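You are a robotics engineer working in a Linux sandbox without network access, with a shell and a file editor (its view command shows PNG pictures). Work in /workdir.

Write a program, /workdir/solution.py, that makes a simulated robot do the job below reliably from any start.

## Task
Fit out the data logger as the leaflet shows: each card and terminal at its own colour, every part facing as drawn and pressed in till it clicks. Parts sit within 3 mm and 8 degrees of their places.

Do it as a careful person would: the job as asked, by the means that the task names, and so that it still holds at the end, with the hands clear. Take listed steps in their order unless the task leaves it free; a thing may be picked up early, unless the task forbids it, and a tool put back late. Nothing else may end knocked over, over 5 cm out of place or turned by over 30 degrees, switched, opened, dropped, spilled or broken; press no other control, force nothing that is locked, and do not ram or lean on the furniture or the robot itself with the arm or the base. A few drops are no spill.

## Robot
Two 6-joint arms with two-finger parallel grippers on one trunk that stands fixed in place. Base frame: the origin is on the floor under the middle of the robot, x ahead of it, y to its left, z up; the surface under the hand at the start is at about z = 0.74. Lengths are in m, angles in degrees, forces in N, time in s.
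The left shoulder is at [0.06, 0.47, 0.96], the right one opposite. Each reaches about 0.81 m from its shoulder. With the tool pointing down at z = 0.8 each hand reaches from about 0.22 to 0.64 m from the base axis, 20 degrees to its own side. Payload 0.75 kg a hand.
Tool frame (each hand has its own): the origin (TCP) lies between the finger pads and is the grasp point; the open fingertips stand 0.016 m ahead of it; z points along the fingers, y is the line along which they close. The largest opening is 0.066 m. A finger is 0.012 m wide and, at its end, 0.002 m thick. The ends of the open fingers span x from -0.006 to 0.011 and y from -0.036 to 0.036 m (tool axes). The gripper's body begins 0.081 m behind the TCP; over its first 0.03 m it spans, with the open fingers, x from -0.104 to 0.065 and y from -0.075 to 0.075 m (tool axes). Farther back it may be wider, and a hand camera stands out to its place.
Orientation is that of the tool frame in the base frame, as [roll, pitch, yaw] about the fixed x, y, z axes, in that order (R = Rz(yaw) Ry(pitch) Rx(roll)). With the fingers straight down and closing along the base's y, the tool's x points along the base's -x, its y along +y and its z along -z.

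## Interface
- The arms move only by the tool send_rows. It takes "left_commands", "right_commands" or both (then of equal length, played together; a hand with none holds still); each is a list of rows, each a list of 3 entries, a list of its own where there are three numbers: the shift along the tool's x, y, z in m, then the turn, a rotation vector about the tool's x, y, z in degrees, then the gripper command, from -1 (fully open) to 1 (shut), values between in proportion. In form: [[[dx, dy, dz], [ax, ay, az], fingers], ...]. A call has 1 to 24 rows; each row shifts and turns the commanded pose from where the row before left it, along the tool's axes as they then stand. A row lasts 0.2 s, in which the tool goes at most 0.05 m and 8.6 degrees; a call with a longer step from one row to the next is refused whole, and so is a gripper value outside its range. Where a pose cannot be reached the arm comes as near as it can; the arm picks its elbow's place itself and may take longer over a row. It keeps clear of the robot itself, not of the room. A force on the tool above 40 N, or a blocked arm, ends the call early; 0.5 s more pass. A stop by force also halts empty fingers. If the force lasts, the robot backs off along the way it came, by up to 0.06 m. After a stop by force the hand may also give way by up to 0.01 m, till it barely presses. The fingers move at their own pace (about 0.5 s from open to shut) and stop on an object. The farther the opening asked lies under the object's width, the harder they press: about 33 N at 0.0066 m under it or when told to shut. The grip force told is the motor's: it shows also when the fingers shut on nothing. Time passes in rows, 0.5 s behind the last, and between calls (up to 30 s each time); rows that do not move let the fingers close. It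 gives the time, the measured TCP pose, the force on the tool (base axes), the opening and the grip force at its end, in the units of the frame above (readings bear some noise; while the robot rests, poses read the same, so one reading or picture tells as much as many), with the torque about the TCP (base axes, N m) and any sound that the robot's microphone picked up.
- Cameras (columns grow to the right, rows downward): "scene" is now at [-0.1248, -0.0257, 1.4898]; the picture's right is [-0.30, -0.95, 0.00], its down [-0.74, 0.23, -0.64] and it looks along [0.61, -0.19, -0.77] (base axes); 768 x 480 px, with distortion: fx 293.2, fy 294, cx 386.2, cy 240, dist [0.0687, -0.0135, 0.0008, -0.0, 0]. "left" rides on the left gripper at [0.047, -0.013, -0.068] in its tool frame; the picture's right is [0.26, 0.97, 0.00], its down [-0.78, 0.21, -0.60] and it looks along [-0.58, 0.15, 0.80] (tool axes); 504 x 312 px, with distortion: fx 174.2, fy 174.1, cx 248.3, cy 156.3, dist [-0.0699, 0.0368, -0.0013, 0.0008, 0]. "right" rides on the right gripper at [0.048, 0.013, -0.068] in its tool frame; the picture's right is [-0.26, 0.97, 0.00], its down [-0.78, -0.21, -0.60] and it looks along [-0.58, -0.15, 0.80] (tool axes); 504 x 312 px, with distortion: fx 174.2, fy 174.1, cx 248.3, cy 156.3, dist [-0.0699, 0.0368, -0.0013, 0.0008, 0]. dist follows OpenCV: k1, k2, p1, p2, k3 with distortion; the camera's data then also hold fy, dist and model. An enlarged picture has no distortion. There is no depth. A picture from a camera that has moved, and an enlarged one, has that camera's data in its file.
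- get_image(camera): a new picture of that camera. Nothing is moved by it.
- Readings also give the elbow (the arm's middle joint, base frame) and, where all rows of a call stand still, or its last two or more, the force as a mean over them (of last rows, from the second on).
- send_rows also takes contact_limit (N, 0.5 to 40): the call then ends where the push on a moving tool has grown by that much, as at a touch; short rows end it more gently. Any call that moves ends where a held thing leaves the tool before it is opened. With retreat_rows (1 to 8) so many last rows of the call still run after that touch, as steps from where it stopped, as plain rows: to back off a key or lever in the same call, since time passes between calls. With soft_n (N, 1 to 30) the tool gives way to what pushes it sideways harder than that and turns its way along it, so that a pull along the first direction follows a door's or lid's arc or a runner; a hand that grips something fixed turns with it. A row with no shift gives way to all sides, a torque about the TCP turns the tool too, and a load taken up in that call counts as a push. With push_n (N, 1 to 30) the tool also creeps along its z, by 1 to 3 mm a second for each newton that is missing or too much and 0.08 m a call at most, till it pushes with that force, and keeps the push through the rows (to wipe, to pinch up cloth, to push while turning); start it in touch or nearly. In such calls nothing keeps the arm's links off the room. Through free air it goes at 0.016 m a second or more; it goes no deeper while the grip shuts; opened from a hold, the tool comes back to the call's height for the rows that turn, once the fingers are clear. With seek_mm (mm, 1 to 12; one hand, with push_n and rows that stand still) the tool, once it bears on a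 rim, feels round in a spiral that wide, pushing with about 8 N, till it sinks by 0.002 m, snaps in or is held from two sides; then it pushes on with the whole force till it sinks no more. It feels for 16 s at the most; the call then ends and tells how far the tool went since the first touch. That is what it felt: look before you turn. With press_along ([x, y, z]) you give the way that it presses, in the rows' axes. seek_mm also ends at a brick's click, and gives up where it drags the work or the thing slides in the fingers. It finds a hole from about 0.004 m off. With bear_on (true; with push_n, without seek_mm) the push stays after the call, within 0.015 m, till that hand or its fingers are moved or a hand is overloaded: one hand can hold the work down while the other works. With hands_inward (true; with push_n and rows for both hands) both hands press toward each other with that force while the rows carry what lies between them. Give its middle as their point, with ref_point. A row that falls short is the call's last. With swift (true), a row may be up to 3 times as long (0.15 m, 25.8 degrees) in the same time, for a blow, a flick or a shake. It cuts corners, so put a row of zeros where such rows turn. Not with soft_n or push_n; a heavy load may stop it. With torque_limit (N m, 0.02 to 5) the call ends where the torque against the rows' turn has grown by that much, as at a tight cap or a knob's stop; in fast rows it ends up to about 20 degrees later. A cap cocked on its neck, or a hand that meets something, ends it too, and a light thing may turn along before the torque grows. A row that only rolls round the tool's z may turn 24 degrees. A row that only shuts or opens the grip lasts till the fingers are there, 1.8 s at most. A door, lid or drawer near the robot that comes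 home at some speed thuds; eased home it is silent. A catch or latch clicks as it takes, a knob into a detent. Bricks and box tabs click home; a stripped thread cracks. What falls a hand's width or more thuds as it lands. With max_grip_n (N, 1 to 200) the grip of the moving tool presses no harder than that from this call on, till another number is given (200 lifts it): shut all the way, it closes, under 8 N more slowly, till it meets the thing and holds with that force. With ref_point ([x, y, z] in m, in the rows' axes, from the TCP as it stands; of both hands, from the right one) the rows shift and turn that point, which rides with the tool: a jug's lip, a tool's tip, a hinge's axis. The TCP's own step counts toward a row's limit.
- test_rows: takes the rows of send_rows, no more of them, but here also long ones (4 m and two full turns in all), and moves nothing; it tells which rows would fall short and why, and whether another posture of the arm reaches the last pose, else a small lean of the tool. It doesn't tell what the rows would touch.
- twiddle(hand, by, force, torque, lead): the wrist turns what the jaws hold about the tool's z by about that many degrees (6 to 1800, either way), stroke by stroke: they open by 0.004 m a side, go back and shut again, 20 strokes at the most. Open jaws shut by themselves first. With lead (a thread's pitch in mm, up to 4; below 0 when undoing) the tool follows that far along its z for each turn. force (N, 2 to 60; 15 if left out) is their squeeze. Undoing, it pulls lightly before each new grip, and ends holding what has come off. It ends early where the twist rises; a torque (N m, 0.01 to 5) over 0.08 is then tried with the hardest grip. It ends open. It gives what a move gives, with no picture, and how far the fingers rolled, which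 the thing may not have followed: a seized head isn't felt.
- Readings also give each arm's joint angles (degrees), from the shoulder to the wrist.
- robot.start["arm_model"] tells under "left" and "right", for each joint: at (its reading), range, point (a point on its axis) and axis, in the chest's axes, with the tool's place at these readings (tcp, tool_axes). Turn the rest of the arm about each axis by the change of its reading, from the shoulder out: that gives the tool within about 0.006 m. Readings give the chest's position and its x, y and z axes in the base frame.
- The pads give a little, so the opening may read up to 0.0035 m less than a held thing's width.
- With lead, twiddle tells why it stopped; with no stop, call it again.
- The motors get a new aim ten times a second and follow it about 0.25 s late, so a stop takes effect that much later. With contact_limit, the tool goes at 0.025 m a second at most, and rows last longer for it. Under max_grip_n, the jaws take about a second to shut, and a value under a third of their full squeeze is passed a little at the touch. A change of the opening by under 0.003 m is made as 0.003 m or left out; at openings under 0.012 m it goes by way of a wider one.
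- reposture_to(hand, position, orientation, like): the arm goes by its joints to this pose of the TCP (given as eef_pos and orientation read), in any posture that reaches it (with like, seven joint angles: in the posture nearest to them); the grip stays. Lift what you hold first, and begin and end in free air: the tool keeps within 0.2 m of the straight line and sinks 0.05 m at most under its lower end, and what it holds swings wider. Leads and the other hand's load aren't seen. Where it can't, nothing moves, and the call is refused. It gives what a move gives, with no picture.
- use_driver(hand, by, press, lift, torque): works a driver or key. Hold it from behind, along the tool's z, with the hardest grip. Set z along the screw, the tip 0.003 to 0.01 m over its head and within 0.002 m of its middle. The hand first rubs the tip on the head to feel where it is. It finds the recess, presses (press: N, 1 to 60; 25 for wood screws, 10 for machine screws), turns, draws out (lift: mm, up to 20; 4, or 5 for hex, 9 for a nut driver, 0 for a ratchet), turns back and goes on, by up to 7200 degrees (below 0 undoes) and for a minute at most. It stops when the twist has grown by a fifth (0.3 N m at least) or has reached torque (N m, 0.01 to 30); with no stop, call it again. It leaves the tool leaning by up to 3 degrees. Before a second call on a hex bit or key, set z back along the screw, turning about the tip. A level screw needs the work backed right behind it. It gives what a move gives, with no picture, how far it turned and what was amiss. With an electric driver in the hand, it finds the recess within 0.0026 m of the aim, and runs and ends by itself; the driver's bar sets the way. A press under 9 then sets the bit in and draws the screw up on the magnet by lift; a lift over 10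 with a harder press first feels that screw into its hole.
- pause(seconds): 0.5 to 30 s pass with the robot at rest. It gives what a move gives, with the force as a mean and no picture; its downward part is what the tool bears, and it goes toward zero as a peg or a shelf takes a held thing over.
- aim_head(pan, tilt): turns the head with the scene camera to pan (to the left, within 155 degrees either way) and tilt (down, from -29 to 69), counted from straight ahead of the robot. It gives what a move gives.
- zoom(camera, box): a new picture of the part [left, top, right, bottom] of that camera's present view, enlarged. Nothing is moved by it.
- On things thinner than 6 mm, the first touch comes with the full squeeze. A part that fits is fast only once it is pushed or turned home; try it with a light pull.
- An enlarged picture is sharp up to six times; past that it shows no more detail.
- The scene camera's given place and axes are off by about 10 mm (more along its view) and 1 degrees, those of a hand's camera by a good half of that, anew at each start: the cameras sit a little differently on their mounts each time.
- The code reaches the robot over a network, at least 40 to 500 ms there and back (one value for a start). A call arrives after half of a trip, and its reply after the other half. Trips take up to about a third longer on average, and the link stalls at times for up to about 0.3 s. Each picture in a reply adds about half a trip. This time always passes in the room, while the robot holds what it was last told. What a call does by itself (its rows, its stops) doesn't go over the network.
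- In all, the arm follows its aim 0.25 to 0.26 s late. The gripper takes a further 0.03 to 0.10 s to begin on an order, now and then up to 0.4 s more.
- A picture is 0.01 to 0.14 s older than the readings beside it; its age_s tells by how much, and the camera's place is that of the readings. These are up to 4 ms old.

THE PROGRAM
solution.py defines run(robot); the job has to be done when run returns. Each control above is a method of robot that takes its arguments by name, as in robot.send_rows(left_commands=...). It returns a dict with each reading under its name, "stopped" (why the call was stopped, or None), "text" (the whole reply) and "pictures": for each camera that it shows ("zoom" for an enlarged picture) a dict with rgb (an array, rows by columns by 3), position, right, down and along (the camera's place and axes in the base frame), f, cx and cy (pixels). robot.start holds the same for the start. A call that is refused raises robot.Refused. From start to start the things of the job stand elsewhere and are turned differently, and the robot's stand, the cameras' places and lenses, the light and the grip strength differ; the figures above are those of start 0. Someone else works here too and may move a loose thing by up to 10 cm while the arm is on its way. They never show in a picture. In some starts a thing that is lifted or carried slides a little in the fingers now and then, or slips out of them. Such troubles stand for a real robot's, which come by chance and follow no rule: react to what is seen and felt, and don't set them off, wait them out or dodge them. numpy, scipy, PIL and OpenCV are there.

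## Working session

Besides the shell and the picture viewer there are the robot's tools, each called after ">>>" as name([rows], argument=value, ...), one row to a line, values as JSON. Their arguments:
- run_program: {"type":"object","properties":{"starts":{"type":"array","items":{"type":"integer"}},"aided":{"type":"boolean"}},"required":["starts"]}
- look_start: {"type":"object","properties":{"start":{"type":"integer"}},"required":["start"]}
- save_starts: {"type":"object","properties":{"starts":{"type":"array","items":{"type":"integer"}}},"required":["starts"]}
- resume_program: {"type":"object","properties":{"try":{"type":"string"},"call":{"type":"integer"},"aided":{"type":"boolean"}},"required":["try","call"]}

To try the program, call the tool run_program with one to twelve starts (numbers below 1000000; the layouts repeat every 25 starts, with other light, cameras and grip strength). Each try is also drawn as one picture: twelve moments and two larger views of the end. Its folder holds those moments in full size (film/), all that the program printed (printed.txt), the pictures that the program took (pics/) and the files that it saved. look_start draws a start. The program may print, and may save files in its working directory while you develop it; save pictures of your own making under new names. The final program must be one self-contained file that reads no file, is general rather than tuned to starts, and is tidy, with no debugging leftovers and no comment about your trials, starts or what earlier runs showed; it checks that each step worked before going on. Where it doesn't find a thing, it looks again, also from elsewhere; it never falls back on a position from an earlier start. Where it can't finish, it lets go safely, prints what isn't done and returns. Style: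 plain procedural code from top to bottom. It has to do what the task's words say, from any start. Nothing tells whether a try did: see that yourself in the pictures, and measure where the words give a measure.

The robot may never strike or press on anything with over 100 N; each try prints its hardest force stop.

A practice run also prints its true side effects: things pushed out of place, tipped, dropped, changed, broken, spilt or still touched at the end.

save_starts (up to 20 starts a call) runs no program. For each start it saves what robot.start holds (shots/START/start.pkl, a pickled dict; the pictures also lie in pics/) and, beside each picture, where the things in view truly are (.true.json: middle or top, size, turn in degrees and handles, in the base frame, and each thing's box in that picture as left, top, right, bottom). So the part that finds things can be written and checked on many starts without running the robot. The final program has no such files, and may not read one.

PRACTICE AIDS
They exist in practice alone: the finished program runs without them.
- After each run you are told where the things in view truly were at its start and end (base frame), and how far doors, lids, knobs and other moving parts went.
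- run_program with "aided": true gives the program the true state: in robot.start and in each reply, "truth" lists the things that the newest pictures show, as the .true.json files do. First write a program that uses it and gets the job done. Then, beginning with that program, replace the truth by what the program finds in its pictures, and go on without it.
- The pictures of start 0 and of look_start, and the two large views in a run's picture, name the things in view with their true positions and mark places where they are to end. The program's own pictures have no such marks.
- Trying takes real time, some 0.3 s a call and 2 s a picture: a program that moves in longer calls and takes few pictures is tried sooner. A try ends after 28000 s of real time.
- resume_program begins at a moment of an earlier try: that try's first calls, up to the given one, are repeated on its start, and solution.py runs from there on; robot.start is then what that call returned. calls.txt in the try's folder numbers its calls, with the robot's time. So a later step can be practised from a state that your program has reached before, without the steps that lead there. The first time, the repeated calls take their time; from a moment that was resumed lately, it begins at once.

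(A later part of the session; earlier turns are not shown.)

>>> run_program(starts=[151,152,154,156,157,158,159,160,161,162,163,165])

```text
start 151: the program ran to its end; ended at 1259 s after 1030 calls; force stops 0; side effects: none; picture: runs/065_start151/film.png
truly, at the start (base frame, m): power card middle [0.543, 0.187, 0.785], turned -90.0 degrees; processor card middle [0.543, 0.267, 0.785], turned -90.0 degrees; input card middle [0.543, 0.147, 0.785], turned -90.0 degrees; memory card middle [0.543, 0.227, 0.785], turned -90.0 degrees; card retainer middle [0.652, -0.186, 0.753], turned -77.0 degrees; radio module middle [0.645, -0.318, 0.752], turned -79.0 degrees; two way terminal middle [0.435, -0.209, 0.754], turned -17.0 degrees; three way terminal middle [0.455, -0.064, 0.754], turned -84.0 degrees; four way terminal middle [0.438, -0.272, 0.754], turned 99.0 degrees; red work t-shirt middle [0.527, -0.462, 0.784], its own corners (two of the hem, then the upper outer ends) [[0.433, -0.47, 0.743], [0.537, -0.444, 0.742], [0.446, -0.587, 0.752], [0.459, -0.403, 0.741]], the middle of its top edge [0.636, -0.494, 0.744], 12% lying open; logger chassis middle [0.543, 0.005, 0.793], turned -90.0 degrees; logger assembly jig middle [0.535, 0.005, 0.755], turned -90.0 degrees
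truly, at the end (base frame, m): power card middle [0.564, 0.066, 0.807], turned -90.0 degrees; processor card middle [0.564, 0.038, 0.807], turned -90.0 degrees; input card middle [0.564, 0.01, 0.807], turned -90.0 degrees; memory card middle [0.564, -0.018, 0.807], turned -90.0 degrees; card retainer middle [0.588, 0.024, 0.836], turned -90.0 degrees; radio module middle [0.572, -0.072, 0.795], turned -90.0 degrees; two way terminal middle [0.494, 0.066, 0.782], turned -90.0 degrees; three way terminal middle [0.494, 0.022, 0.782], turned -90.0 degrees; four way terminal middle [0.494, -0.03, 0.782], turned -90.0 degrees; red work t-shirt middle [0.527, -0.462, 0.784], its own corners (two of the hem, then the upper outer ends) [[0.433, -0.47, 0.743], [0.537, -0.444, 0.742], [0.446, -0.587, 0.752], [0.459, -0.403, 0.741]], the middle of its top edge [0.636, -0.494, 0.744], 12% lying open
All parts have clicked into their places.

start 152: the program ran to its end; ended at 1603 s after 964 calls; force stops 0; side effects: none; picture: runs/065_start152/film.png
truly, at the start (base frame, m): power card middle [0.543, 0.187, 0.785], turned -90.0 degrees; processor card middle [0.543, 0.267, 0.785], turned -90.0 degrees; input card middle [0.543, 0.147, 0.785], turned -90.0 degrees; memory card middle [0.543, 0.227, 0.785], turned -90.0 degrees; card retainer middle [0.643, -0.235, 0.753], turned 178.0 degrees; radio module middle [0.435, 0.116, 0.76], turned -34.0 degrees; two way terminal middle [0.456, -0.119, 0.754], turned -101.0 degrees; three way terminal middle [0.421, -0.092, 0.754], turned 76.0 degrees; four way terminal middle [0.458, -0.236, 0.754], turned -73.0 degrees; logger chassis middle [0.543, 0.005, 0.793], turned -90.0 degrees; logger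 assembly jig middle [0.535, 0.005, 0.755], turned -90.0 degrees
truly, at the end (base frame, m): power card middle [0.564, 0.066, 0.807], turned -90.0 degrees; processor card middle [0.564, 0.038, 0.807], turned -90.0 degrees; input card middle [0.564, 0.01, 0.807], turned -90.0 degrees; memory card middle [0.564, -0.018, 0.807], turned -90.0 degrees; card retainer middle [0.588, 0.024, 0.836], turned -90.0 degrees; radio module middle [0.572, -0.072, 0.795], turned -90.0 degrees; two way terminal middle [0.494, 0.066, 0.782], turned -90.0 degrees; three way terminal middle [0.494, 0.022, 0.782], turned -90.0 degrees; four way terminal middle [0.494, -0.03, 0.782], turned -90.0 degrees; red work t-shirt middle [0.527, -0.462, 0.784], its own corners (two of the hem, then the upper outer ends) [[0.433, -0.47, 0.743], [0.537, -0.444, 0.742], [0.446, -0.587, 0.752], [0.459, -0.403, 0.741]], the middle of its top edge [0.636, -0.494, 0.744], 12% lying open
All parts have clicked into their places.

start 154: the program ran to its end; ended at 1608 s after 1088 calls; force stops 0; side effects: none; picture: runs/065_start154/film.png
truly, at the start (base frame, m): power card middle [0.543, 0.187, 0.785], turned -90.0 degrees; processor card middle [0.543, 0.267, 0.785], turned -90.0 degrees; input card middle [0.543, 0.147, 0.785], turned -90.0 degrees; memory card middle [0.543, 0.227, 0.785], turned -90.0 degrees; card retainer middle [0.595, -0.227, 0.753], turned -38.0 degrees; radio module middle [0.392, 0.098, 0.764], turned 160.0 degrees; two way terminal middle [0.448, -0.211, 0.754], turned -112.0 degrees; three way terminal middle [0.418, -0.129, 0.754], turned 56.0 degrees; four way terminal middle [0.431, -0.265, 0.754], turned -175.0 degrees; logger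 chassis middle [0.543, 0.005, 0.793], turned -90.0 degrees; logger assembly jig middle [0.535, 0.005, 0.755], turned -90.0 degrees
truly, at the end (base frame, m): power card middle [0.565, 0.066, 0.807], turned -89.0 degrees; processor card middle [0.565, 0.037, 0.807], turned -90.0 degrees; input card middle [0.565, 0.009, 0.807], turned -90.0 degrees; memory card middle [0.565, -0.018, 0.808], turned -90.0 degrees; card retainer middle [0.589, 0.024, 0.836], turned 90.0 degrees; radio module middle [0.573, -0.072, 0.795], turned -90.0 degrees; two way terminal middle [0.495, 0.066, 0.782], turned -90.0 degrees; three way terminal middle [0.495, 0.022, 0.782], turned -90.0 degrees; four way terminal middle [0.495, -0.03, 0.782], turned -90.0 degrees; red work t-shirt middle [0.527, -0.462, 0.784], its own corners (two of the hem, then the upper outer ends) [[0.433, -0.47, 0.743], [0.537, -0.444, 0.742], [0.446, -0.587, 0.752], [0.459, -0.403, 0.741]], the middle of its top edge [0.636, -0.494, 0.744], 12% lying open
All parts have clicked into their places.

start 156: the program ran to its end; ended at 1468 s after 1173 calls; force stops 0; side effects: none; picture: runs/065_start156/film.png
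truly, at the start (base frame, m): power card middle [0.543, 0.187, 0.785], turned -90.0 degrees; processor card middle [0.543, 0.267, 0.785], turned -90.0 degrees; input card middle [0.543, 0.147, 0.785], turned -90.0 degrees; memory card middle [0.543, 0.227, 0.785], turned -90.0 degrees; card retainer middle [0.632, -0.267, 0.753], turned -12.0 degrees; radio module middle [0.416, 0.094, 0.76], turned -81.0 degrees; two way terminal middle [0.456, -0.129, 0.754], turned -94.0 degrees; three way terminal middle [0.427, -0.078, 0.754], turned 66.0 degrees; four way terminal middle [0.511, -0.242, 0.754], turned 18.0 degrees; logger chassis middle [0.543, 0.005, 0.793], turned -90.0 degrees; logger assembly jig middle [0.535, 0.005, 0.755], turned -90.0 degrees; red work t-shirt middle [0.527, -0.462, 0.784], its own corners (two of the hem, then the upper outer ends) [[0.433, -0.47, 0.743], [0.537, -0.444, 0.742], [0.446, -0.587, 0.752], [0.459, -0.403, 0.741]], the middle of its top edge [0.636, -0.494, 0.744], 12% lying open
truly, at the end (base frame, m): power card middle [0.564, 0.065, 0.807], turned -90.0 degrees; processor card middle [0.565, 0.037, 0.807], turned -90.0 degrees; input card middle [0.564, 0.009, 0.807], turned -90.0 degrees; memory card middle [0.565, -0.019, 0.807], turned -90.0 degrees; card retainer middle [0.589, 0.024, 0.836], turned -90.0 degrees; radio module middle [0.573, -0.072, 0.795], turned -90.0 degrees; two way terminal middle [0.495, 0.066, 0.782], turned -90.0 degrees; three way terminal middle [0.495, 0.022, 0.782], turned -90.0 degrees; four way terminal middle [0.495, -0.03, 0.782], turned -90.0 degrees; red work t-shirt middle [0.527, -0.462, 0.784], its own corners (two of the hem, then the upper outer ends) [[0.433, -0.47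, 0.743], [0.537, -0.444, 0.742], [0.446, -0.587, 0.752], [0.459, -0.403, 0.741]], the middle of its top edge [0.636, -0.494, 0.744], 12% lying open
All parts have clicked into their places.

start 157: the program ran to its end; ended at 1356 s after 960 calls; force stops 0; side effects: none; picture: runs/065_start157/film.png
truly, at the start (base frame, m): power card middle [0.543, 0.087, 0.785], turned -90.0 degrees; processor card middle [0.543, 0.167, 0.785], turned -90.0 degrees; input card middle [0.543, 0.047, 0.785], turned -90.0 degrees; memory card middle [0.543, 0.127, 0.785], turned -90.0 degrees; card retainer middle [0.535, -0.362, 0.753], turned 88.0 degrees; radio module middle [0.565, -0.238, 0.76], turned 56.0 degrees; two way terminal middle [0.449, -0.347, 0.754], turned 19.0 degrees; three way terminal middle [0.505, -0.264, 0.754], turned -70.0 degrees; four way terminal middle [0.404, -0.391, 0.751], turned 68.0 degrees; logger chassis middle [0.543, -0.095, 0.793], turned -90.0 degrees; logger assembly jig middle [0.535, -0.095, 0.755], turned -90.0 degrees; red work t-shirt middle [0.527, -0.562, 0.784], its own corners (two of the hem, then the upper outer ends) [[0.433, -0.57, 0.743], [0.537, -0.544, 0.742], [0.446, -0.687, 0.752], [0.459, -0.503, 0.741]], the middle of its top edge [0.636, -0.594, 0.744], 12% lying open; data logger leaflet middle [0.785, -0.018, 0.873], turned -86.0 degrees
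truly, at the end (base frame, m): power card middle [0.564, -0.032, 0.807], turned -90.0 degrees; processor card middle [0.564, -0.059, 0.807], turned -90.0 degrees; input card middle [0.564, -0.088, 0.807], turned -90.0 degrees; memory card middle [0.565, -0.116, 0.807], turned -90.0 degrees; card retainer middle [0.589, -0.074, 0.836], turned -90.0 degrees; radio module middle [0.573, -0.17, 0.795], turned -90.0 degrees; two way terminal middle [0.495, -0.032, 0.782], turned -90.0 degrees; three way terminal middle [0.495, -0.076, 0.782], turned -90.0 degrees; four way terminal middle [0.495, -0.128, 0.782], turned -90.0 degrees; red work t-shirt middle [0.527, -0.562, 0.784], its own corners (two of the hem, then the upper outer ends) [[0.433, -0.57, 0.743], [0.537, -0.544, 0.742], [0.446, -0.687, 0.752], [0.459, -0.503, 0.741]], the middle of its top edge [0.636, -0.594, 0.744], 12% lying open
All parts have clicked into their places.

start 158: the program ran to its end; ended at 1649 s after 1407 calls; force stops 0; side effects: none; picture: runs/065_start158/film.png
truly, at the start (base frame, m): power card middle [0.543, 0.137, 0.785], turned -90.0 degrees; processor card middle [0.543, 0.217, 0.785], turned -90.0 degrees; input card middle [0.543, 0.097, 0.785], turned -90.0 degrees; memory card middle [0.543, 0.177, 0.785], turned -90.0 degrees; card retainer middle [0.585, -0.195, 0.753], turned 164.0 degrees; radio module middle [0.67, -0.278, 0.752], turned 45.0 degrees; two way terminal middle [0.515, -0.291, 0.754], turned -13.0 degrees; three way terminal middle [0.365, -0.165, 0.746], turned -106.0 degrees; four way terminal middle [0.398, -0.309, 0.75], turned -21.0 degrees; red work t-shirt middle [0.527, -0.512, 0.784], its own corners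 (two of the hem, then the upper outer ends) [[0.433, -0.52, 0.743], [0.537, -0.494, 0.742], [0.446, -0.637, 0.752], [0.459, -0.453, 0.741]], the middle of its top edge [0.636, -0.544, 0.744], 12% lying open; logger chassis middle [0.543, -0.045, 0.793], turned -90.0 degrees; logger assembly jig middle [0.535, -0.045, 0.755], turned -90.0 degrees
truly, at the end (base frame, m): power card middle [0.565, 0.017, 0.807], turned -90.0 degrees; processor card middle [0.565, -0.012, 0.807], turned -90.0 degrees; input card middle [0.565, -0.039, 0.807], turned -90.0 degrees; memory card middle [0.565, -0.067, 0.807], turned -90.0 degrees; card retainer middle [0.589, -0.025, 0.836], turned -90.0 degrees; radio module middle [0.573, -0.121, 0.795], turned -90.0 degrees; two way terminal middle [0.495, 0.017, 0.782], turned -90.0 degrees; three way terminal middle [0.495, -0.027, 0.782], turned -90.0 degrees; four way terminal middle [0.495, -0.079, 0.782], turned -90.0 degrees; red work t-shirt middle [0.527, -0.512, 0.784], its own corners (two of the hem, then the upper outer ends) [[0.433, -0.52, 0.743], [0.537, -0.494, 0.742], [0.446, -0.637, 0.752], [0.459, -0.453, 0.741]], the middle of its top edge [0.636, -0.544, 0.744], 12% lying open
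All parts have clicked into their places.

start 159: the program ran to its end; ended at 1415 s after 943 calls; force stops 0; side effects: none; picture: runs/065_start159/film.png
truly, at the start (base frame, m): power card middle [0.543, 0.187, 0.785], turned -90.0 degrees; processor card middle [0.543, 0.267, 0.785], turned -90.0 degrees; input card middle [0.543, 0.147, 0.785], turned -90.0 degrees; memory card middle [0.543, 0.227, 0.785], turned -90.0 degrees; card retainer middle [0.603, -0.265, 0.753], turned 104.0 degrees; radio module middle [0.513, -0.185, 0.76], turned -43.0 degrees; two way terminal middle [0.367, -0.264, 0.746], turned 80.0 degrees; three way terminal middle [0.431, -0.152, 0.754], turned 144.0 degrees; four way terminal middle [0.456, -0.275, 0.754], turned -22.0 degrees; logger chassis middle [0.543, 0.005, 0.793], turned -90.0 degrees; logger assembly jig middle [0.535, 0.005, 0.755], turned -90.0 degrees; red work t-shirt middle [0.527, -0.462, 0.784], its own corners (two of the hem, then the upper outer ends) [[0.434, -0.47, 0.743], [0.537, -0.444, 0.742], [0.446, -0.587, 0.752], [0.459, -0.403, 0.741]], the middle of its top edge [0.636, -0.493, 0.744], 12% lying open
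truly, at the end (base frame, m): power card middle [0.564, 0.066, 0.808], turned -90.0 degrees; processor card middle [0.564, 0.038, 0.807], turned -89.0 degrees; input card middle [0.564, 0.01, 0.807], turned -90.0 degrees; memory card middle [0.564, -0.018, 0.807], turned -90.0 degrees; card retainer middle [0.588, 0.024, 0.836], turned 90.0 degrees; radio module middle [0.572, -0.072, 0.795], turned -90.0 degrees; two way terminal middle [0.494, 0.066, 0.782], turned -90.0 degrees; three way terminal middle [0.494, 0.022, 0.782], turned -90.0 degrees; four way terminal middle [0.494, -0.03, 0.782], turned -90.0 degrees; red work t-shirt middle [0.527, -0.462, 0.784], its own corners (two of the hem, then the upper outer ends) [[0.434, -0.47, 0.743], [0.537, -0.444, 0.742], [0.446, -0.587, 0.752], [0.459, -0.403, 0.741]], the middle of its top edge [0.636, -0.493, 0.744], 12% lying open
All parts have clicked into their places.

start 160: the program ran to its end; ended at 1393 s after 1175 calls; force stops 0; side effects: none; picture: runs/065_start160/film.png
truly, at the start (base frame, m): power card middle [0.543, 0.187, 0.785], turned -90.0 degrees; processor card middle [0.543, 0.267, 0.785], turned -90.0 degrees; input card middle [0.543, 0.147, 0.785], turned -90.0 degrees; memory card middle [0.543, 0.227, 0.785], turned -90.0 degrees; card retainer middle [0.528, -0.284, 0.753], turned -102.0 degrees; radio module middle [0.436, 0.091, 0.76], turned 88.0 degrees; two way terminal middle [0.427, -0.245, 0.754], turned 66.0 degrees; three way terminal middle [0.501, -0.124, 0.754], turned -64.0 degrees; four way terminal middle [0.467, -0.282, 0.754], turned -23.0 degrees; logger chassis middle [0.543, 0.005, 0.793], turned -90.0 degrees; logger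 assembly jig middle [0.535, 0.005, 0.755], turned -90.0 degrees; red work t-shirt middle [0.527, -0.462, 0.784], its own corners (two of the hem, then the upper outer ends) [[0.433, -0.47, 0.743], [0.537, -0.444, 0.742], [0.446, -0.587, 0.752], [0.459, -0.403, 0.741]], the middle of its top edge [0.636, -0.494, 0.744], 12% lying open
truly, at the end (base frame, m): power card middle [0.564, 0.065, 0.807], turned -90.0 degrees; processor card middle [0.564, 0.038, 0.807], turned -90.0 degrees; input card middle [0.564, 0.01, 0.807], turned -90.0 degrees; memory card middle [0.564, -0.018, 0.807], turned -90.0 degrees; card retainer middle [0.588, 0.024, 0.836], turned -90.0 degrees; radio module middle [0.572, -0.072, 0.795], turned -90.0 degrees; two way terminal middle [0.494, 0.066, 0.782], turned -90.0 degrees; three way terminal middle [0.494, 0.022, 0.782], turned -90.0 degrees; four way terminal middle [0.494, -0.03, 0.782], turned -90.0 degrees; red work t-shirt middle [0.527, -0.462, 0.784], its own corners (two of the hem, then the upper outer ends) [[0.433, -0.47, 0.743], [0.537, -0.444, 0.742], [0.446, -0.587, 0.752], [0.459, -0.403, 0.741]], the middle of its top edge [0.636, -0.494, 0.744], 12% lying open
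All parts have clicked into their places.

start 161: the program ran to its end; ended at 1233 s after 1014 calls; force stops 0; side effects: none; picture: runs/065_start161/film.png
truly, at the start (base frame, m): power card middle [0.543, 0.187, 0.785], turned -90.0 degrees; processor card middle [0.543, 0.267, 0.785], turned -90.0 degrees; input card middle [0.543, 0.147, 0.785], turned -90.0 degrees; memory card middle [0.543, 0.227, 0.785], turned -90.0 degrees; card retainer middle [0.552, -0.238, 0.753], turned -26.0 degrees; radio module middle [0.409, 0.118, 0.76], turned 142.0 degrees; two way terminal middle [0.457, -0.128, 0.754], turned -122.0 degrees; three way terminal middle [0.421, -0.043, 0.754], turned 119.0 degrees; four way terminal middle [0.405, -0.241, 0.751], turned -177.0 degrees; red work t-shirt middle [0.527, -0.462, 0.784], its own corners (two of the hem, then the upper outer ends) [[0.433, -0.47, 0.743], [0.537, -0.444, 0.742], [0.446, -0.587, 0.752], [0.459, -0.403, 0.741]], the middle of its top edge [0.636, -0.494, 0.744], 12% lying open; logger chassis middle [0.543, 0.005, 0.793], turned -90.0 degrees; logger assembly jig middle [0.535, 0.005, 0.755], turned -90.0 degrees
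truly, at the end (base frame, m): power card middle [0.565, 0.065, 0.807], turned -90.0 degrees; processor card middle [0.565, 0.038, 0.807], turned -90.0 degrees; input card middle [0.565, 0.009, 0.807], turned -90.0 degrees; memory card middle [0.565, -0.018, 0.807], turned -90.0 degrees; card retainer middle [0.589, 0.024, 0.836], turned 90.0 degrees; radio module middle [0.573, -0.072, 0.795], turned -90.0 degrees; two way terminal middle [0.495, 0.066, 0.782], turned -89.0 degrees; three way terminal middle [0.495, 0.022, 0.782], turned -90.0 degrees; four way terminal middle [0.495, -0.03, 0.782], turned -90.0 degrees; red work t-shirt middle [0.527, -0.462, 0.784], its own corners (two of the hem, then the upper outer ends) [[0.433, -0.47, 0.743], [0.537, -0.444, 0.742], [0.446, -0.587, 0.752], [0.459, -0.403, 0.741]], the middle of its top edge [0.636, -0.494, 0.744], 12% lying open
All parts have clicked into their places.

start 162: the program ran to its end; ended at 1846 s after 1235 calls; force stops 0; side effects: none; picture: runs/065_start162/film.png
truly, at the start (base frame, m): power card middle [0.543, 0.187, 0.785], turned -90.0 degrees; processor card middle [0.543, 0.267, 0.785], turned -90.0 degrees; input card middle [0.543, 0.147, 0.785], turned -90.0 degrees; memory card middle [0.543, 0.227, 0.785], turned -90.0 degrees; card retainer middle [0.64, -0.238, 0.753], turned 116.0 degrees; radio module middle [0.556, -0.224, 0.76], turned 97.0 degrees; two way terminal middle [0.409, -0.213, 0.751], turned -137.0 degrees; three way terminal middle [0.42, -0.108, 0.754], turned 105.0 degrees; four way terminal middle [0.505, -0.266, 0.754], turned 59.0 degrees; logger chassis middle [0.543, 0.005, 0.793], turned -90.0 degrees; logger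 assembly jig middle [0.535, 0.005, 0.755], turned -90.0 degrees
truly, at the end (base frame, m): power card middle [0.564, 0.067, 0.807], turned -90.0 degrees; processor card middle [0.564, 0.039, 0.807], turned -90.0 degrees; input card middle [0.564, 0.01, 0.807], turned -90.0 degrees; memory card middle [0.564, -0.018, 0.807], turned -90.0 degrees; card retainer middle [0.588, 0.025, 0.836], turned 90.0 degrees; radio module middle [0.572, -0.071, 0.795], turned -90.0 degrees; two way terminal middle [0.494, 0.067, 0.782], turned -91.0 degrees; three way terminal middle [0.494, 0.023, 0.782], turned -90.0 degrees; four way terminal middle [0.494, -0.029, 0.782], turned -90.0 degrees; red work t-shirt middle [0.527, -0.462, 0.784], its own corners (two of the hem, then the upper outer ends) [[0.433, -0.47, 0.743], [0.537, -0.444, 0.742], [0.446, -0.587, 0.752], [0.459, -0.403, 0.741]], the middle of its top edge [0.636, -0.494, 0.744], 12% lying open
All parts have clicked into their places.

start 163: the program ran to its end; ended at 1151 s after 994 calls; force stops 0; side effects: none; picture: runs/065_start163/film.png
truly, at the start (base frame, m): power card middle [0.543, 0.137, 0.785], turned -90.0 degrees; processor card middle [0.543, 0.217, 0.785], turned -90.0 degrees; input card middle [0.543, 0.097, 0.785], turned -90.0 degrees; memory card middle [0.543, 0.177, 0.785], turned -90.0 degrees; card retainer middle [0.605, -0.329, 0.753], turned 145.0 degrees; radio module middle [0.532, -0.254, 0.76], turned 96.0 degrees; two way terminal middle [0.454, -0.301, 0.754], turned 88.0 degrees; three way terminal middle [0.345, -0.167, 0.746], turned 143.0 degrees; four way terminal middle [0.415, -0.354, 0.75], turned 176.0 degrees; logger chassis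 middle [0.543, -0.045, 0.793], turned -90.0 degrees; logger assembly jig middle [0.535, -0.045, 0.755], turned -90.0 degrees; red work t-shirt middle [0.527, -0.512, 0.784], its own corners (two of the hem, then the upper outer ends) [[0.433, -0.52, 0.743], [0.537, -0.494, 0.742], [0.446, -0.637, 0.752], [0.459, -0.453, 0.741]], the middle of its top edge [0.636, -0.544, 0.744], 12% lying open
truly, at the end (base frame, m): power card middle [0.564, 0.017, 0.808], turned -90.0 degrees; processor card middle [0.564, -0.011, 0.807], turned -90.0 degrees; input card middle [0.564, -0.038, 0.807], turned -90.0 degrees; memory card middle [0.564, -0.067, 0.808], turned -90.0 degrees; card retainer middle [0.588, -0.025, 0.836], turned -90.0 degrees; radio module middle [0.572, -0.121, 0.795], turned -90.0 degrees; two way terminal middle [0.494, 0.017, 0.782], turned -90.0 degrees; three way terminal middle [0.494, -0.027, 0.782], turned -90.0 degrees; four way terminal middle [0.494, -0.079, 0.782], turned -90.0 degrees; red work t-shirt middle [0.527, -0.512, 0.784], its own corners (two of the hem, then the upper outer ends) [[0.433, -0.52, 0.743], [0.537, -0.494, 0.742], [0.446, -0.637, 0.752], [0.459, -0.453, 0.741]], the middle of its top edge [0.636, -0.544, 0.744], 12% lying open
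All parts have clicked into their places.

start 165: the program ran to its end; ended at 1509 s after 1083 calls; force stops 0; side effects: none; picture: runs/065_start165/film.png
truly, at the start (base frame, m): power card middle [0.543, 0.187, 0.785], turned -90.0 degrees; processor card middle [0.543, 0.267, 0.785], turned -90.0 degrees; input card middle [0.543, 0.147, 0.785], turned -90.0 degrees; memory card middle [0.543, 0.227, 0.785], turned -90.0 degrees; card retainer middle [0.583, -0.233, 0.753], turned -35.0 degrees; radio module middle [0.553, -0.122, 0.76], turned -109.0 degrees; two way terminal middle [0.397, -0.227, 0.747], turned -32.0 degrees; three way terminal middle [0.354, -0.033, 0.746], turned 132.0 degrees; four way terminal middle [0.478, -0.274, 0.754], turned 8.0 degrees; logger chassis middle [0.543, 0.005, 0.793], turned -90.0 degrees; logger assembly jig middle [0.535, 0.005, 0.755], turned -90.0 degrees; red work t-shirt middle [0.527, -0.462, 0.784], its own corners (two of the hem, then the upper outer ends) [[0.433, -0.47, 0.743], [0.537, -0.444, 0.742], [0.446, -0.587, 0.752], [0.459, -0.403, 0.741]], the middle of its top edge [0.636, -0.494, 0.744], 12% lying open
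truly, at the end (base frame, m): power card middle [0.565, 0.066, 0.808], turned -90.0 degrees; processor card middle [0.565, 0.038, 0.807], turned -91.0 degrees; input card middle [0.565, 0.01, 0.807], turned -90.0 degrees; memory card middle [0.565, -0.019, 0.807], turned -90.0 degrees; card retainer middle [0.589, 0.024, 0.836], turned 90.0 degrees; radio module middle [0.573, -0.072, 0.795], turned -90.0 degrees; two way terminal middle [0.495, 0.066, 0.782], turned -90.0 degrees; three way terminal middle [0.495, 0.022, 0.782], turned -90.0 degrees; four way terminal middle [0.495, -0.03, 0.782], turned -90.0 degrees; red work t-shirt middle [0.527, -0.462, 0.784], its own corners (two of the hem, then the upper outer ends) [[0.433, -0.47, 0.743], [0.537, -0.444, 0.742], [0.446, -0.587, 0.752], [0.459, -0.403, 0.741]], the middle of its top edge [0.636, -0.494, 0.744], 12% lying open
All parts have clicked into their places.
```

>>> run_program(starts=[166,167,168,169,220,171,172,173,174,353,230,189])

```text
start 166: the program ran to its end; ended at 1348 s after 1086 calls; force stops 0; side effects: none; picture: runs/066_start166/film.png
truly, at the start (base frame, m): power card middle [0.543, 0.187, 0.785], turned -90.0 degrees; processor card middle [0.543, 0.267, 0.785], turned -90.0 degrees; input card middle [0.543, 0.147, 0.785], turned -90.0 degrees; memory card middle [0.543, 0.227, 0.785], turned -90.0 degrees; card retainer middle [0.598, -0.219, 0.753], turned 170.0 degrees; radio module middle [0.643, -0.09, 0.76], turned 172.0 degrees; two way terminal middle [0.398, -0.13, 0.746], turned 34.0 degrees; three way terminal middle [0.356, -0.028, 0.746], turned -76.0 degrees; four way terminal middle [0.272, -0.182, 0.746], turned 123.0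 degrees; logger chassis middle [0.543, 0.005, 0.793], turned -90.0 degrees; logger assembly jig middle [0.535, 0.005, 0.755], turned -90.0 degrees; red work t-shirt middle [0.527, -0.462, 0.784], its own corners (two of the hem, then the upper outer ends) [[0.433, -0.47, 0.743], [0.537, -0.444, 0.742], [0.446, -0.587, 0.752], [0.459, -0.403, 0.741]], the middle of its top edge [0.636, -0.494, 0.744], 12% lying open
truly, at the end (base frame, m): power card middle [0.565, 0.065, 0.807], turned -90.0 degrees; processor card middle [0.565, 0.037, 0.807], turned -90.0 degrees; input card middle [0.565, 0.009, 0.808], turned -90.0 degrees; memory card middle [0.565, -0.018, 0.807], turned -90.0 degrees; card retainer middle [0.589, 0.024, 0.836], turned -90.0 degrees; radio module middle [0.573, -0.072, 0.795], turned -90.0 degrees; two way terminal middle [0.495, 0.066, 0.782], turned -89.0 degrees; three way terminal middle [0.495, 0.022, 0.782], turned -90.0 degrees; four way terminal middle [0.495, -0.03, 0.782], turned -90.0 degrees; red work t-shirt middle [0.527, -0.462, 0.784], its own corners (two of the hem, then the upper outer ends) [[0.433, -0.47, 0.743], [0.537, -0.444, 0.742], [0.446, -0.587, 0.752], [0.459, -0.403, 0.741]], the middle of its top edge [0.636, -0.494, 0.744], 12% lying open
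All parts have clicked into their places.

start 167: the program ran to its end; ended at 1642 s after 1150 calls; force stops 0; side effects: none; picture: runs/066_start167/film.png
truly, at the start (base frame, m): power card middle [0.543, 0.187, 0.785], turned -90.0 degrees; processor card middle [0.543, 0.267, 0.785], turned -90.0 degrees; input card middle [0.543, 0.147, 0.785], turned -90.0 degrees; memory card middle [0.543, 0.227, 0.785], turned -90.0 degrees; card retainer middle [0.538, -0.301, 0.752], turned 150.0 degrees; radio module middle [0.585, -0.21, 0.76], turned 139.0 degrees; two way terminal middle [0.314, -0.09, 0.746], turned 26.0 degrees; three way terminal middle [0.376, -0.047, 0.746], turned -109.0 degrees; four way terminal middle [0.43, -0.236, 0.754], turned -14.0 degrees; logger chassis middle [0.543, 0.005, 0.793], turned -90.0 degrees; logger assembly jig middle [0.535, 0.005, 0.755], turned -90.0 degrees; red work t-shirt middle [0.527, -0.462, 0.784], its own corners (two of the hem, then the upper outer ends) [[0.433, -0.47, 0.743], [0.537, -0.444, 0.742], [0.446, -0.587, 0.752], [0.459, -0.403, 0.741]], the middle of its top edge [0.636, -0.494, 0.744], 12% lying open; yellow bench cloth middle [0.738, 0.695, 0.764], its own corners [[0.802, 0.723, 0.742], [0.807, 0.635, 0.761], [0.679, 0.621, 0.754], [0.803, 0.806, 0.741]], 17% lying open
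truly, at the end (base frame, m): power card middle [0.565, 0.065, 0.807], turned -90.0 degrees; processor card middle [0.565, 0.037, 0.807], turned -90.0 degrees; input card middle [0.565, 0.009, 0.807], turned -90.0 degrees; memory card middle [0.565, -0.019, 0.807], turned -90.0 degrees; card retainer middle [0.589, 0.024, 0.836], turned -90.0 degrees; radio module middle [0.573, -0.072, 0.795], turned -90.0 degrees; two way terminal middle [0.495, 0.066, 0.782], turned -90.0 degrees; three way terminal middle [0.495, 0.022, 0.782], turned -89.0 degrees; four way terminal middle [0.495, -0.03, 0.782], turned -90.0 degrees; red work t-shirt middle [0.527, -0.462, 0.784], its own corners (two of the hem, then the upper outer ends) [[0.433, -0.47, 0.743], [0.537, -0.444, 0.742], [0.446, -0.587, 0.752], [0.459, -0.403, 0.741]], the middle of its top edge [0.636, -0.494, 0.744], 12% lying open
All parts have clicked into their places.

start 168: the program ran to its end; ended at 1250 s after 1065 calls; force stops 0; side effects: none; picture: runs/066_start168/film.png
truly, at the start (base frame, m): power card middle [0.543, 0.187, 0.785], turned -90.0 degrees; processor card middle [0.543, 0.267, 0.785], turned -90.0 degrees; input card middle [0.543, 0.147, 0.785], turned -90.0 degrees; memory card middle [0.543, 0.227, 0.785], turned -90.0 degrees; card retainer middle [0.597, -0.291, 0.753], turned 168.0 degrees; radio module middle [0.608, -0.15, 0.76], turned 42.0 degrees; two way terminal middle [0.454, -0.221, 0.754], turned -4.0 degrees; three way terminal middle [0.369, -0.151, 0.746], turned 92.0 degrees; four way terminal middle [0.432, -0.269, 0.754], turned 116.0 degrees; logger chassis middle [0.543, 0.005, 0.793], turned -90.0 degrees; logger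 assembly jig middle [0.535, 0.005, 0.755], turned -90.0 degrees
truly, at the end (base frame, m): power card middle [0.565, 0.067, 0.807], turned -90.0 degrees; processor card middle [0.565, 0.038, 0.807], turned -90.0 degrees; input card middle [0.565, 0.01, 0.807], turned -90.0 degrees; memory card middle [0.565, -0.018, 0.807], turned -90.0 degrees; card retainer middle [0.589, 0.024, 0.836], turned -90.0 degrees; radio module middle [0.573, -0.072, 0.795], turned -90.0 degrees; two way terminal middle [0.495, 0.066, 0.782], turned -90.0 degrees; three way terminal middle [0.495, 0.022, 0.782], turned -90.0 degrees; four way terminal middle [0.495, -0.03, 0.782], turned -90.0 degrees; red work t-shirt middle [0.527, -0.462, 0.784], its own corners (two of the hem, then the upper outer ends) [[0.434, -0.47, 0.743], [0.537, -0.444, 0.742], [0.446, -0.587, 0.752], [0.459, -0.403, 0.741]], the middle of its top edge [0.636, -0.493, 0.744], 12% lying open
All parts have clicked into their places.

start 169: the program ran to its end; ended at 1201 s after 993 calls; force stops 0; side effects: none; picture: runs/066_start169/film.png
truly, at the start (base frame, m): power card middle [0.543, 0.187, 0.785], turned -90.0 degrees; processor card middle [0.543, 0.267, 0.785], turned -90.0 degrees; input card middle [0.543, 0.147, 0.785], turned -90.0 degrees; memory card middle [0.543, 0.227, 0.785], turned -90.0 degrees; card retainer middle [0.555, -0.19, 0.753], turned 71.0 degrees; radio module middle [0.406, 0.13, 0.757], turned 180.0 degrees; two way terminal middle [0.502, -0.2, 0.754], turned 130.0 degrees; three way terminal middle [0.428, -0.168, 0.754], turned 41.0 degrees; four way terminal middle [0.425, -0.241, 0.754], turned -144.0 degrees; red work t-shirt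 middle [0.527, -0.462, 0.784], its own corners (two of the hem, then the upper outer ends) [[0.433, -0.47, 0.743], [0.537, -0.444, 0.742], [0.446, -0.587, 0.752], [0.459, -0.403, 0.741]], the middle of its top edge [0.636, -0.494, 0.744], 12% lying open; logger chassis middle [0.543, 0.005, 0.793], turned -90.0 degrees; logger assembly jig middle [0.535, 0.005, 0.755], turned -90.0 degrees
truly, at the end (base frame, m): power card middle [0.564, 0.066, 0.807], turned -90.0 degrees; processor card middle [0.564, 0.038, 0.807], turned -89.0 degrees; input card middle [0.564, 0.01, 0.807], turned -90.0 degrees; memory card middle [0.565, -0.018, 0.807], turned -90.0 degrees; card retainer middle [0.588, 0.024, 0.836], turned 90.0 degrees; radio module middle [0.572, -0.072, 0.795], turned -90.0 degrees; two way terminal middle [0.494, 0.066, 0.782], turned -91.0 degrees; three way terminal middle [0.494, 0.022, 0.782], turned -90.0 degrees; four way terminal middle [0.494, -0.03, 0.782], turned -90.0 degrees; red work t-shirt middle [0.527, -0.462, 0.784], its own corners (two of the hem, then the upper outer ends) [[0.433, -0.47, 0.743], [0.537, -0.444, 0.742], [0.446, -0.587, 0.752], [0.459, -0.403, 0.741]], the middle of its top edge [0.636, -0.494, 0.744], 12% lying open
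All parts have clicked into their places.

start 220: the program ran to its end; ended at 1668 s after 971 calls; force stops 0; side effects: none; picture: runs/066_start220/film.png
truly, at the start (base frame, m): power card middle [0.543, 0.187, 0.785], turned -90.0 degrees; processor card middle [0.543, 0.267, 0.785], turned -90.0 degrees; input card middle [0.543, 0.147, 0.785], turned -90.0 degrees; memory card middle [0.543, 0.227, 0.785], turned -90.0 degrees; card retainer middle [0.657, -0.15, 0.752], turned 100.0 degrees; radio module middle [0.544, -0.279, 0.76], turned -42.0 degrees; two way terminal middle [0.307, -0.077, 0.746], turned -13.0 degrees; three way terminal middle [0.364, -0.116, 0.746], turned 131.0 degrees; four way terminal middle [0.416, -0.245, 0.754], turned 23.0 degrees; logger chassis middle [0.543, 0.005, 0.793], turned -90.0 degrees; logger assembly jig middle [0.535, 0.005, 0.755], turned -90.0 degrees; red work t-shirt middle [0.527, -0.462, 0.784], its own corners (two of the hem, then the upper outer ends) [[0.433, -0.47, 0.743], [0.537, -0.444, 0.742], [0.446, -0.587, 0.752], [0.459, -0.403, 0.741]], the middle of its top edge [0.636, -0.494, 0.744], 12% lying open
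truly, at the end (base frame, m): power card middle [0.564, 0.066, 0.807], turned -90.0 degrees; processor card middle [0.564, 0.038, 0.807], turned -90.0 degrees; input card middle [0.564, 0.01, 0.807], turned -90.0 degrees; memory card middle [0.565, -0.018, 0.807], turned -90.0 degrees; card retainer middle [0.589, 0.024, 0.836], turned 90.0 degrees; radio module middle [0.573, -0.072, 0.795], turned -90.0 degrees; two way terminal middle [0.495, 0.066, 0.782], turned -90.0 degrees; three way terminal middle [0.495, 0.022, 0.782], turned -90.0 degrees; four way terminal middle [0.495, -0.03, 0.782], turned -90.0 degrees; red work t-shirt middle [0.527, -0.462, 0.784], its own corners (two of the hem, then the upper outer ends) [[0.433, -0.47, 0.743], [0.537, -0.444, 0.742], [0.446, -0.587, 0.752], [0.459, -0.403, 0.741]], the middle of its top edge [0.636, -0.494, 0.744], 12% lying open
All parts have clicked into their places.

start 171: the program ran to its end; ended at 1574 s after 1304 calls; force stops 0; side effects: none; picture: runs/066_start171/film.png
truly, at the start (base frame, m): power card middle [0.543, 0.187, 0.785], turned -90.0 degrees; processor card middle [0.543, 0.267, 0.785], turned -90.0 degrees; input card middle [0.543, 0.147, 0.785], turned -90.0 degrees; memory card middle [0.543, 0.227, 0.785], turned -90.0 degrees; card retainer middle [0.598, -0.186, 0.753], turned 77.0 degrees; radio module middle [0.627, -0.303, 0.758], turned -90.0 degrees; two way terminal middle [0.337, -0.169, 0.746], turned 172.0 degrees; three way terminal middle [0.418, -0.098, 0.754], turned -142.0 degrees; four way terminal middle [0.342, -0.258, 0.746], turned -122.0 degrees; logger chassis middle [0.543, 0.005, 0.793], turned -90.0 degrees; yellow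 bench cloth middle [0.738, 0.695, 0.764], its own corners [[0.802, 0.723, 0.742], [0.807, 0.635, 0.761], [0.679, 0.621, 0.754], [0.803, 0.806, 0.741]], 17% lying open
truly, at the end (base frame, m): power card middle [0.565, 0.065, 0.807], turned -90.0 degrees; processor card middle [0.565, 0.037, 0.807], turned -90.0 degrees; input card middle [0.565, 0.009, 0.807], turned -90.0 degrees; memory card middle [0.565, -0.019, 0.807], turned -90.0 degrees; card retainer middle [0.589, 0.023, 0.836], turned 90.0 degrees; radio module middle [0.573, -0.073, 0.795], turned -90.0 degrees; two way terminal middle [0.495, 0.065, 0.782], turned -90.0 degrees; three way terminal middle [0.495, 0.021, 0.782], turned -90.0 degrees; four way terminal middle [0.495, -0.031, 0.782], turned -90.0 degrees; red work t-shirt middle [0.527, -0.462, 0.784], its own corners (two of the hem, then the upper outer ends) [[0.433, -0.47, 0.743], [0.537, -0.444, 0.742], [0.446, -0.587, 0.752], [0.459, -0.403, 0.741]], the middle of its top edge [0.636, -0.494, 0.744], 12% lying open
All parts have clicked into their places.

start 172: the program ran to its end; ended at 1435 s after 1187 calls; force stops 0; side effects: none; picture: runs/066_start172/film.png
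truly, at the start (base frame, m): power card middle [0.543, 0.187, 0.785], turned -90.0 degrees; processor card middle [0.543, 0.267, 0.785], turned -90.0 degrees; input card middle [0.543, 0.147, 0.785], turned -90.0 degrees; memory card middle [0.543, 0.227, 0.785], turned -90.0 degrees; card retainer middle [0.557, -0.222, 0.753], turned -117.0 degrees; radio module middle [0.66, -0.1, 0.76], turned -75.0 degrees; two way terminal middle [0.451, -0.17, 0.754], turned -170.0 degrees; three way terminal middle [0.417, -0.126, 0.754], turned 35.0 degrees; four way terminal middle [0.422, -0.291, 0.754], turned -101.0 degrees; red work t-shirt middle [0.527, -0.462, 0.784], its own corners (two of the hem, then the upper outer ends) [[0.433, -0.47, 0.743], [0.537, -0.444, 0.742], [0.446, -0.587, 0.752], [0.459, -0.403, 0.741]], the middle of its top edge [0.636, -0.494, 0.744], 12% lying open; logger chassis middle [0.543, 0.005, 0.793], turned -90.0 degrees; logger assembly jig middle [0.535, 0.005, 0.755], turned -90.0 degrees
truly, at the end (base frame, m): power card middle [0.564, 0.066, 0.807], turned -90.0 degrees; processor card middle [0.564, 0.038, 0.807], turned -90.0 degrees; input card middle [0.564, 0.01, 0.807], turned -90.0 degrees; memory card middle [0.564, -0.018, 0.807], turned -90.0 degrees; card retainer middle [0.588, 0.024, 0.836], turned 90.0 degrees; radio module middle [0.572, -0.072, 0.795], turned -90.0 degrees; two way terminal middle [0.494, 0.066, 0.782], turned -90.0 degrees; three way terminal middle [0.494, 0.022, 0.782], turned -90.0 degrees; four way terminal middle [0.494, -0.03, 0.782], turned -90.0 degrees; red work t-shirt middle [0.527, -0.462, 0.784], its own corners (two of the hem, then the upper outer ends) [[0.433, -0.47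, 0.743], [0.537, -0.444, 0.742], [0.446, -0.587, 0.752], [0.459, -0.403, 0.741]], the middle of its top edge [0.636, -0.494, 0.744], 12% lying open
All parts have clicked into their places.

start 173: the program ran to its end; ended at 1508 s after 1178 calls; force stops 0; side effects: none; picture: runs/066_start173/film.png
truly, at the start (base frame, m): power card middle [0.543, 0.187, 0.785], turned -90.0 degrees; processor card middle [0.543, 0.267, 0.785], turned -90.0 degrees; input card middle [0.543, 0.147, 0.785], turned -90.0 degrees; memory card middle [0.543, 0.227, 0.785], turned -90.0 degrees; card retainer middle [0.618, -0.268, 0.753], turned -65.0 degrees; radio module middle [0.446, 0.136, 0.76], turned 174.0 degrees; two way terminal middle [0.449, -0.212, 0.754], turned -57.0 degrees; three way terminal middle [0.416, -0.128, 0.754], turned -33.0 degrees; four way terminal middle [0.495, -0.274, 0.754], turned 16.0 degrees; logger chassis middle [0.543, 0.005, 0.793], turned -90.0 degrees; logger assembly jig middle [0.535, 0.005, 0.755], turned -90.0 degrees; red work t-shirt middle [0.527, -0.462, 0.784], its own corners (two of the hem, then the upper outer ends) [[0.434, -0.47, 0.743], [0.537, -0.444, 0.742], [0.446, -0.587, 0.752], [0.459, -0.403, 0.741]], the middle of its top edge [0.636, -0.493, 0.744], 12% lying open
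truly, at the end (base frame, m): power card middle [0.564, 0.067, 0.807], turned -90.0 degrees; processor card middle [0.564, 0.039, 0.807], turned -90.0 degrees; input card middle [0.564, 0.01, 0.807], turned -89.0 degrees; memory card middle [0.564, -0.018, 0.807], turned -90.0 degrees; card retainer middle [0.588, 0.025, 0.836], turned 90.0 degrees; radio module middle [0.572, -0.071, 0.795], turned -90.0 degrees; two way terminal middle [0.494, 0.067, 0.782], turned -90.0 degrees; three way terminal middle [0.494, 0.023, 0.782], turned -90.0 degrees; four way terminal middle [0.494, -0.029, 0.782], turned -90.0 degrees; red work t-shirt middle [0.527, -0.462, 0.784], its own corners (two of the hem, then the upper outer ends) [[0.434, -0.47, 0.743], [0.537, -0.444, 0.742], [0.446, -0.587, 0.752], [0.459, -0.403, 0.741]], the middle of its top edge [0.636, -0.493, 0.744], 12% lying open
All parts have clicked into their places.

start 174: the program ran to its end; ended at 1663 s after 1277 calls; force stops 0; side effects: none; picture: runs/066_start174/film.png
truly, at the start (base frame, m): power card middle [0.543, 0.137, 0.785], turned -90.0 degrees; processor card middle [0.543, 0.217, 0.785], turned -90.0 degrees; input card middle [0.543, 0.097, 0.785], turned -90.0 degrees; memory card middle [0.543, 0.177, 0.785], turned -90.0 degrees; card retainer middle [0.638, -0.298, 0.753], turned -96.0 degrees; radio module middle [0.566, -0.27, 0.76], turned 164.0 degrees; two way terminal middle [0.417, -0.241, 0.754], turned 99.0 degrees; three way terminal middle [0.432, -0.159, 0.754], turned 173.0 degrees; four way terminal middle [0.448, -0.327, 0.754], turned -123.0 degrees; red work t-shirt middle [0.527, -0.512, 0.784], its own corners (two of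 the hem, then the upper outer ends) [[0.433, -0.52, 0.743], [0.537, -0.494, 0.742], [0.446, -0.637, 0.752], [0.459, -0.453, 0.741]], the middle of its top edge [0.636, -0.544, 0.744], 12% lying open; logger chassis middle [0.543, -0.045, 0.793], turned -90.0 degrees; logger assembly jig middle [0.535, -0.045, 0.755], turned -90.0 degrees; data logger leaflet middle [0.78, -0.075, 0.873], turned -90.0 degrees
truly, at the end (base frame, m): power card middle [0.565, 0.018, 0.807], turned -90.0 degrees; processor card middle [0.565, -0.01, 0.807], turned -90.0 degrees; input card middle [0.565, -0.037, 0.807], turned -90.0 degrees; memory card middle [0.565, -0.066, 0.807], turned -90.0 degrees; card retainer middle [0.589, -0.024, 0.836], turned -90.0 degrees; radio module middle [0.573, -0.12, 0.795], turned -90.0 degrees; two way terminal middle [0.495, 0.018, 0.782], turned -90.0 degrees; three way terminal middle [0.495, -0.026, 0.782], turned -90.0 degrees; four way terminal middle [0.495, -0.078, 0.782], turned -90.0 degrees; red work t-shirt middle [0.527, -0.512, 0.784], its own corners (two of the hem, then the upper outer ends) [[0.433, -0.52, 0.743], [0.537, -0.494, 0.742], [0.446, -0.637, 0.752], [0.459, -0.453, 0.741]], the middle of its top edge [0.636, -0.544, 0.744], 12% lying open
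All parts have clicked into their places.

start 353: the program ran to its end; ended at 1470 s after 1133 calls; force stops 0; side effects: none; picture: runs/066_start353/film.png
truly, at the start (base frame, m): power card middle [0.543, 0.137, 0.785], turned -90.0 degrees; processor card middle [0.543, 0.217, 0.785], turned -90.0 degrees; input card middle [0.543, 0.097, 0.785], turned -90.0 degrees; memory card middle [0.543, 0.177, 0.785], turned -90.0 degrees; card retainer middle [0.597, -0.302, 0.753], turned -153.0 degrees; radio module middle [0.683, -0.072, 0.764], turned 4.0 degrees; two way terminal middle [0.453, -0.251, 0.754], turned 16.0 degrees; three way terminal middle [0.423, -0.215, 0.754], turned -102.0 degrees; four way terminal middle [0.43, -0.334, 0.754], turned -45.0 degrees; logger chassis middle [0.543, -0.045, 0.793], turned -90.0 degrees; logger assembly jig middle [0.535, -0.045, 0.755], turned -90.0 degrees; red work t-shirt middle [0.527, -0.512, 0.784], its own corners (two of the hem, then the upper outer ends) [[0.433, -0.52, 0.743], [0.537, -0.494, 0.742], [0.446, -0.637, 0.752], [0.459, -0.453, 0.741]], the middle of its top edge [0.636, -0.544, 0.744], 12% lying open
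truly, at the end (base frame, m): power card middle [0.565, 0.018, 0.807], turned -90.0 degrees; processor card middle [0.565, -0.01, 0.807], turned -90.0 degrees; input card middle [0.565, -0.038, 0.807], turned -90.0 degrees; memory card middle [0.565, -0.067, 0.807], turned -90.0 degrees; card retainer middle [0.589, -0.024, 0.836], turned -90.0 degrees; radio module middle [0.573, -0.12, 0.795], turned -90.0 degrees; two way terminal middle [0.495, 0.018, 0.782], turned -90.0 degrees; three way terminal middle [0.495, -0.026, 0.782], turned -90.0 degrees; four way terminal middle [0.495, -0.078, 0.782], turned -90.0 degrees; red work t-shirt middle [0.527, -0.512, 0.784], its own corners (two of the hem, then the upper outer ends) [[0.433, -0.52, 0.743], [0.537, -0.494, 0.742], [0.446, -0.637, 0.752], [0.459, -0.453, 0.741]], the middle of its top edge [0.636, -0.544, 0.744], 12% lying open
All parts have clicked into their places.

start 230: the program ran to its end; ended at 1515 s after 1206 calls; force stops 0; side effects: none; picture: runs/066_start230/film.png
truly, at the start (base frame, m): power card middle [0.543, 0.137, 0.785], turned -90.0 degrees; processor card middle [0.543, 0.217, 0.785], turned -90.0 degrees; input card middle [0.543, 0.097, 0.785], turned -90.0 degrees; memory card middle [0.543, 0.177, 0.785], turned -90.0 degrees; card retainer middle [0.666, -0.269, 0.75], turned 100.0 degrees; radio module middle [0.52, -0.282, 0.76], turned 178.0 degrees; two way terminal middle [0.398, -0.217, 0.747], turned -39.0 degrees; three way terminal middle [0.436, -0.146, 0.754], turned 179.0 degrees; four way terminal middle [0.34, -0.211, 0.746], turned 88.0 degrees; red work t-shirt middle [0.527, -0.512, 0.784], its own corners (two of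 the hem, then the upper outer ends) [[0.433, -0.52, 0.743], [0.537, -0.494, 0.742], [0.446, -0.637, 0.752], [0.459, -0.453, 0.741]], the middle of its top edge [0.636, -0.544, 0.744], 12% lying open; logger chassis middle [0.543, -0.045, 0.793], turned -90.0 degrees; logger assembly jig middle [0.535, -0.045, 0.755], turned -90.0 degrees; yellow bench cloth middle [0.738, 0.645, 0.764], its own corners [[0.802, 0.673, 0.742], [0.807, 0.585, 0.761], [0.679, 0.571, 0.754], [0.803, 0.756, 0.741]], 17% lying open
truly, at the end (base frame, m): power card middle [0.564, 0.018, 0.807], turned -90.0 degrees; processor card middle [0.564, -0.01, 0.807], turned -89.0 degrees; input card middle [0.564, -0.037, 0.807], turned -90.0 degrees; memory card middle [0.564, -0.066, 0.807], turned -90.0 degrees; card retainer middle [0.588, -0.024, 0.836], turned 90.0 degrees; radio module middle [0.572, -0.12, 0.795], turned -90.0 degrees; two way terminal middle [0.494, 0.018, 0.782], turned -90.0 degrees; three way terminal middle [0.494, -0.026, 0.782], turned -90.0 degrees; four way terminal middle [0.494, -0.078, 0.782], turned -90.0 degrees; red work t-shirt middle [0.527, -0.512, 0.784], its own corners (two of the hem, then the upper outer ends) [[0.433, -0.52, 0.743], [0.537, -0.494, 0.742], [0.446, -0.637, 0.752], [0.459, -0.453, 0.741]], the middle of its top edge [0.636, -0.544, 0.744], 12% lying open
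All parts have clicked into their places.

start 189: the program ran to its end; ended at 1449 s after 1006 calls; force stops 0; side effects: none; picture: runs/066_start189/film.png
truly, at the start (base frame, m): power card middle [0.543, 0.187, 0.785], turned -90.0 degrees; processor card middle [0.543, 0.267, 0.785], turned -90.0 degrees; input card middle [0.543, 0.147, 0.785], turned -90.0 degrees; memory card middle [0.543, 0.227, 0.785], turned -90.0 degrees; card retainer middle [0.547, -0.223, 0.753], turned -153.0 degrees; radio module middle [0.671, -0.089, 0.752], turned 4.0 degrees; two way terminal middle [0.429, -0.125, 0.754], turned -54.0 degrees; three way terminal middle [0.406, -0.069, 0.751], turned 36.0 degrees; four way terminal middle [0.35, -0.166, 0.746], turned 71.0 degrees; logger chassis middle [0.543, 0.005, 0.793], turned -90.0 degrees; logger assembly jig middle [0.535, 0.005, 0.755], turned -90.0 degrees; red work t-shirt middle [0.527, -0.462, 0.784], its own corners (two of the hem, then the upper outer ends) [[0.434, -0.47, 0.743], [0.537, -0.444, 0.742], [0.446, -0.587, 0.752], [0.459, -0.403, 0.741]], the middle of its top edge [0.636, -0.493, 0.744], 12% lying open
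truly, at the end (base frame, m): power card middle [0.564, 0.066, 0.807], turned -89.0 degrees; processor card middle [0.564, 0.038, 0.808], turned -90.0 degrees; input card middle [0.564, 0.01, 0.807], turned -90.0 degrees; memory card middle [0.564, -0.018, 0.807], turned -90.0 degrees; card retainer middle [0.588, 0.024, 0.836], turned -90.0 degrees; radio module middle [0.572, -0.072, 0.795], turned -90.0 degrees; two way terminal middle [0.494, 0.066, 0.782], turned -90.0 degrees; three way terminal middle [0.494, 0.022, 0.782], turned -90.0 degrees; four way terminal middle [0.494, -0.03, 0.782], turned -90.0 degrees; red work t-shirt middle [0.527, -0.462, 0.784], its own corners (two of the hem, then the upper outer ends) [[0.434, -0.47, 0.743], [0.537, -0.444, 0.742], [0.446, -0.587, 0.752], [0.459, -0.403, 0.741]], the middle of its top edge [0.636, -0.493, 0.744], 12% lying open
All parts have clicked into their places.
```

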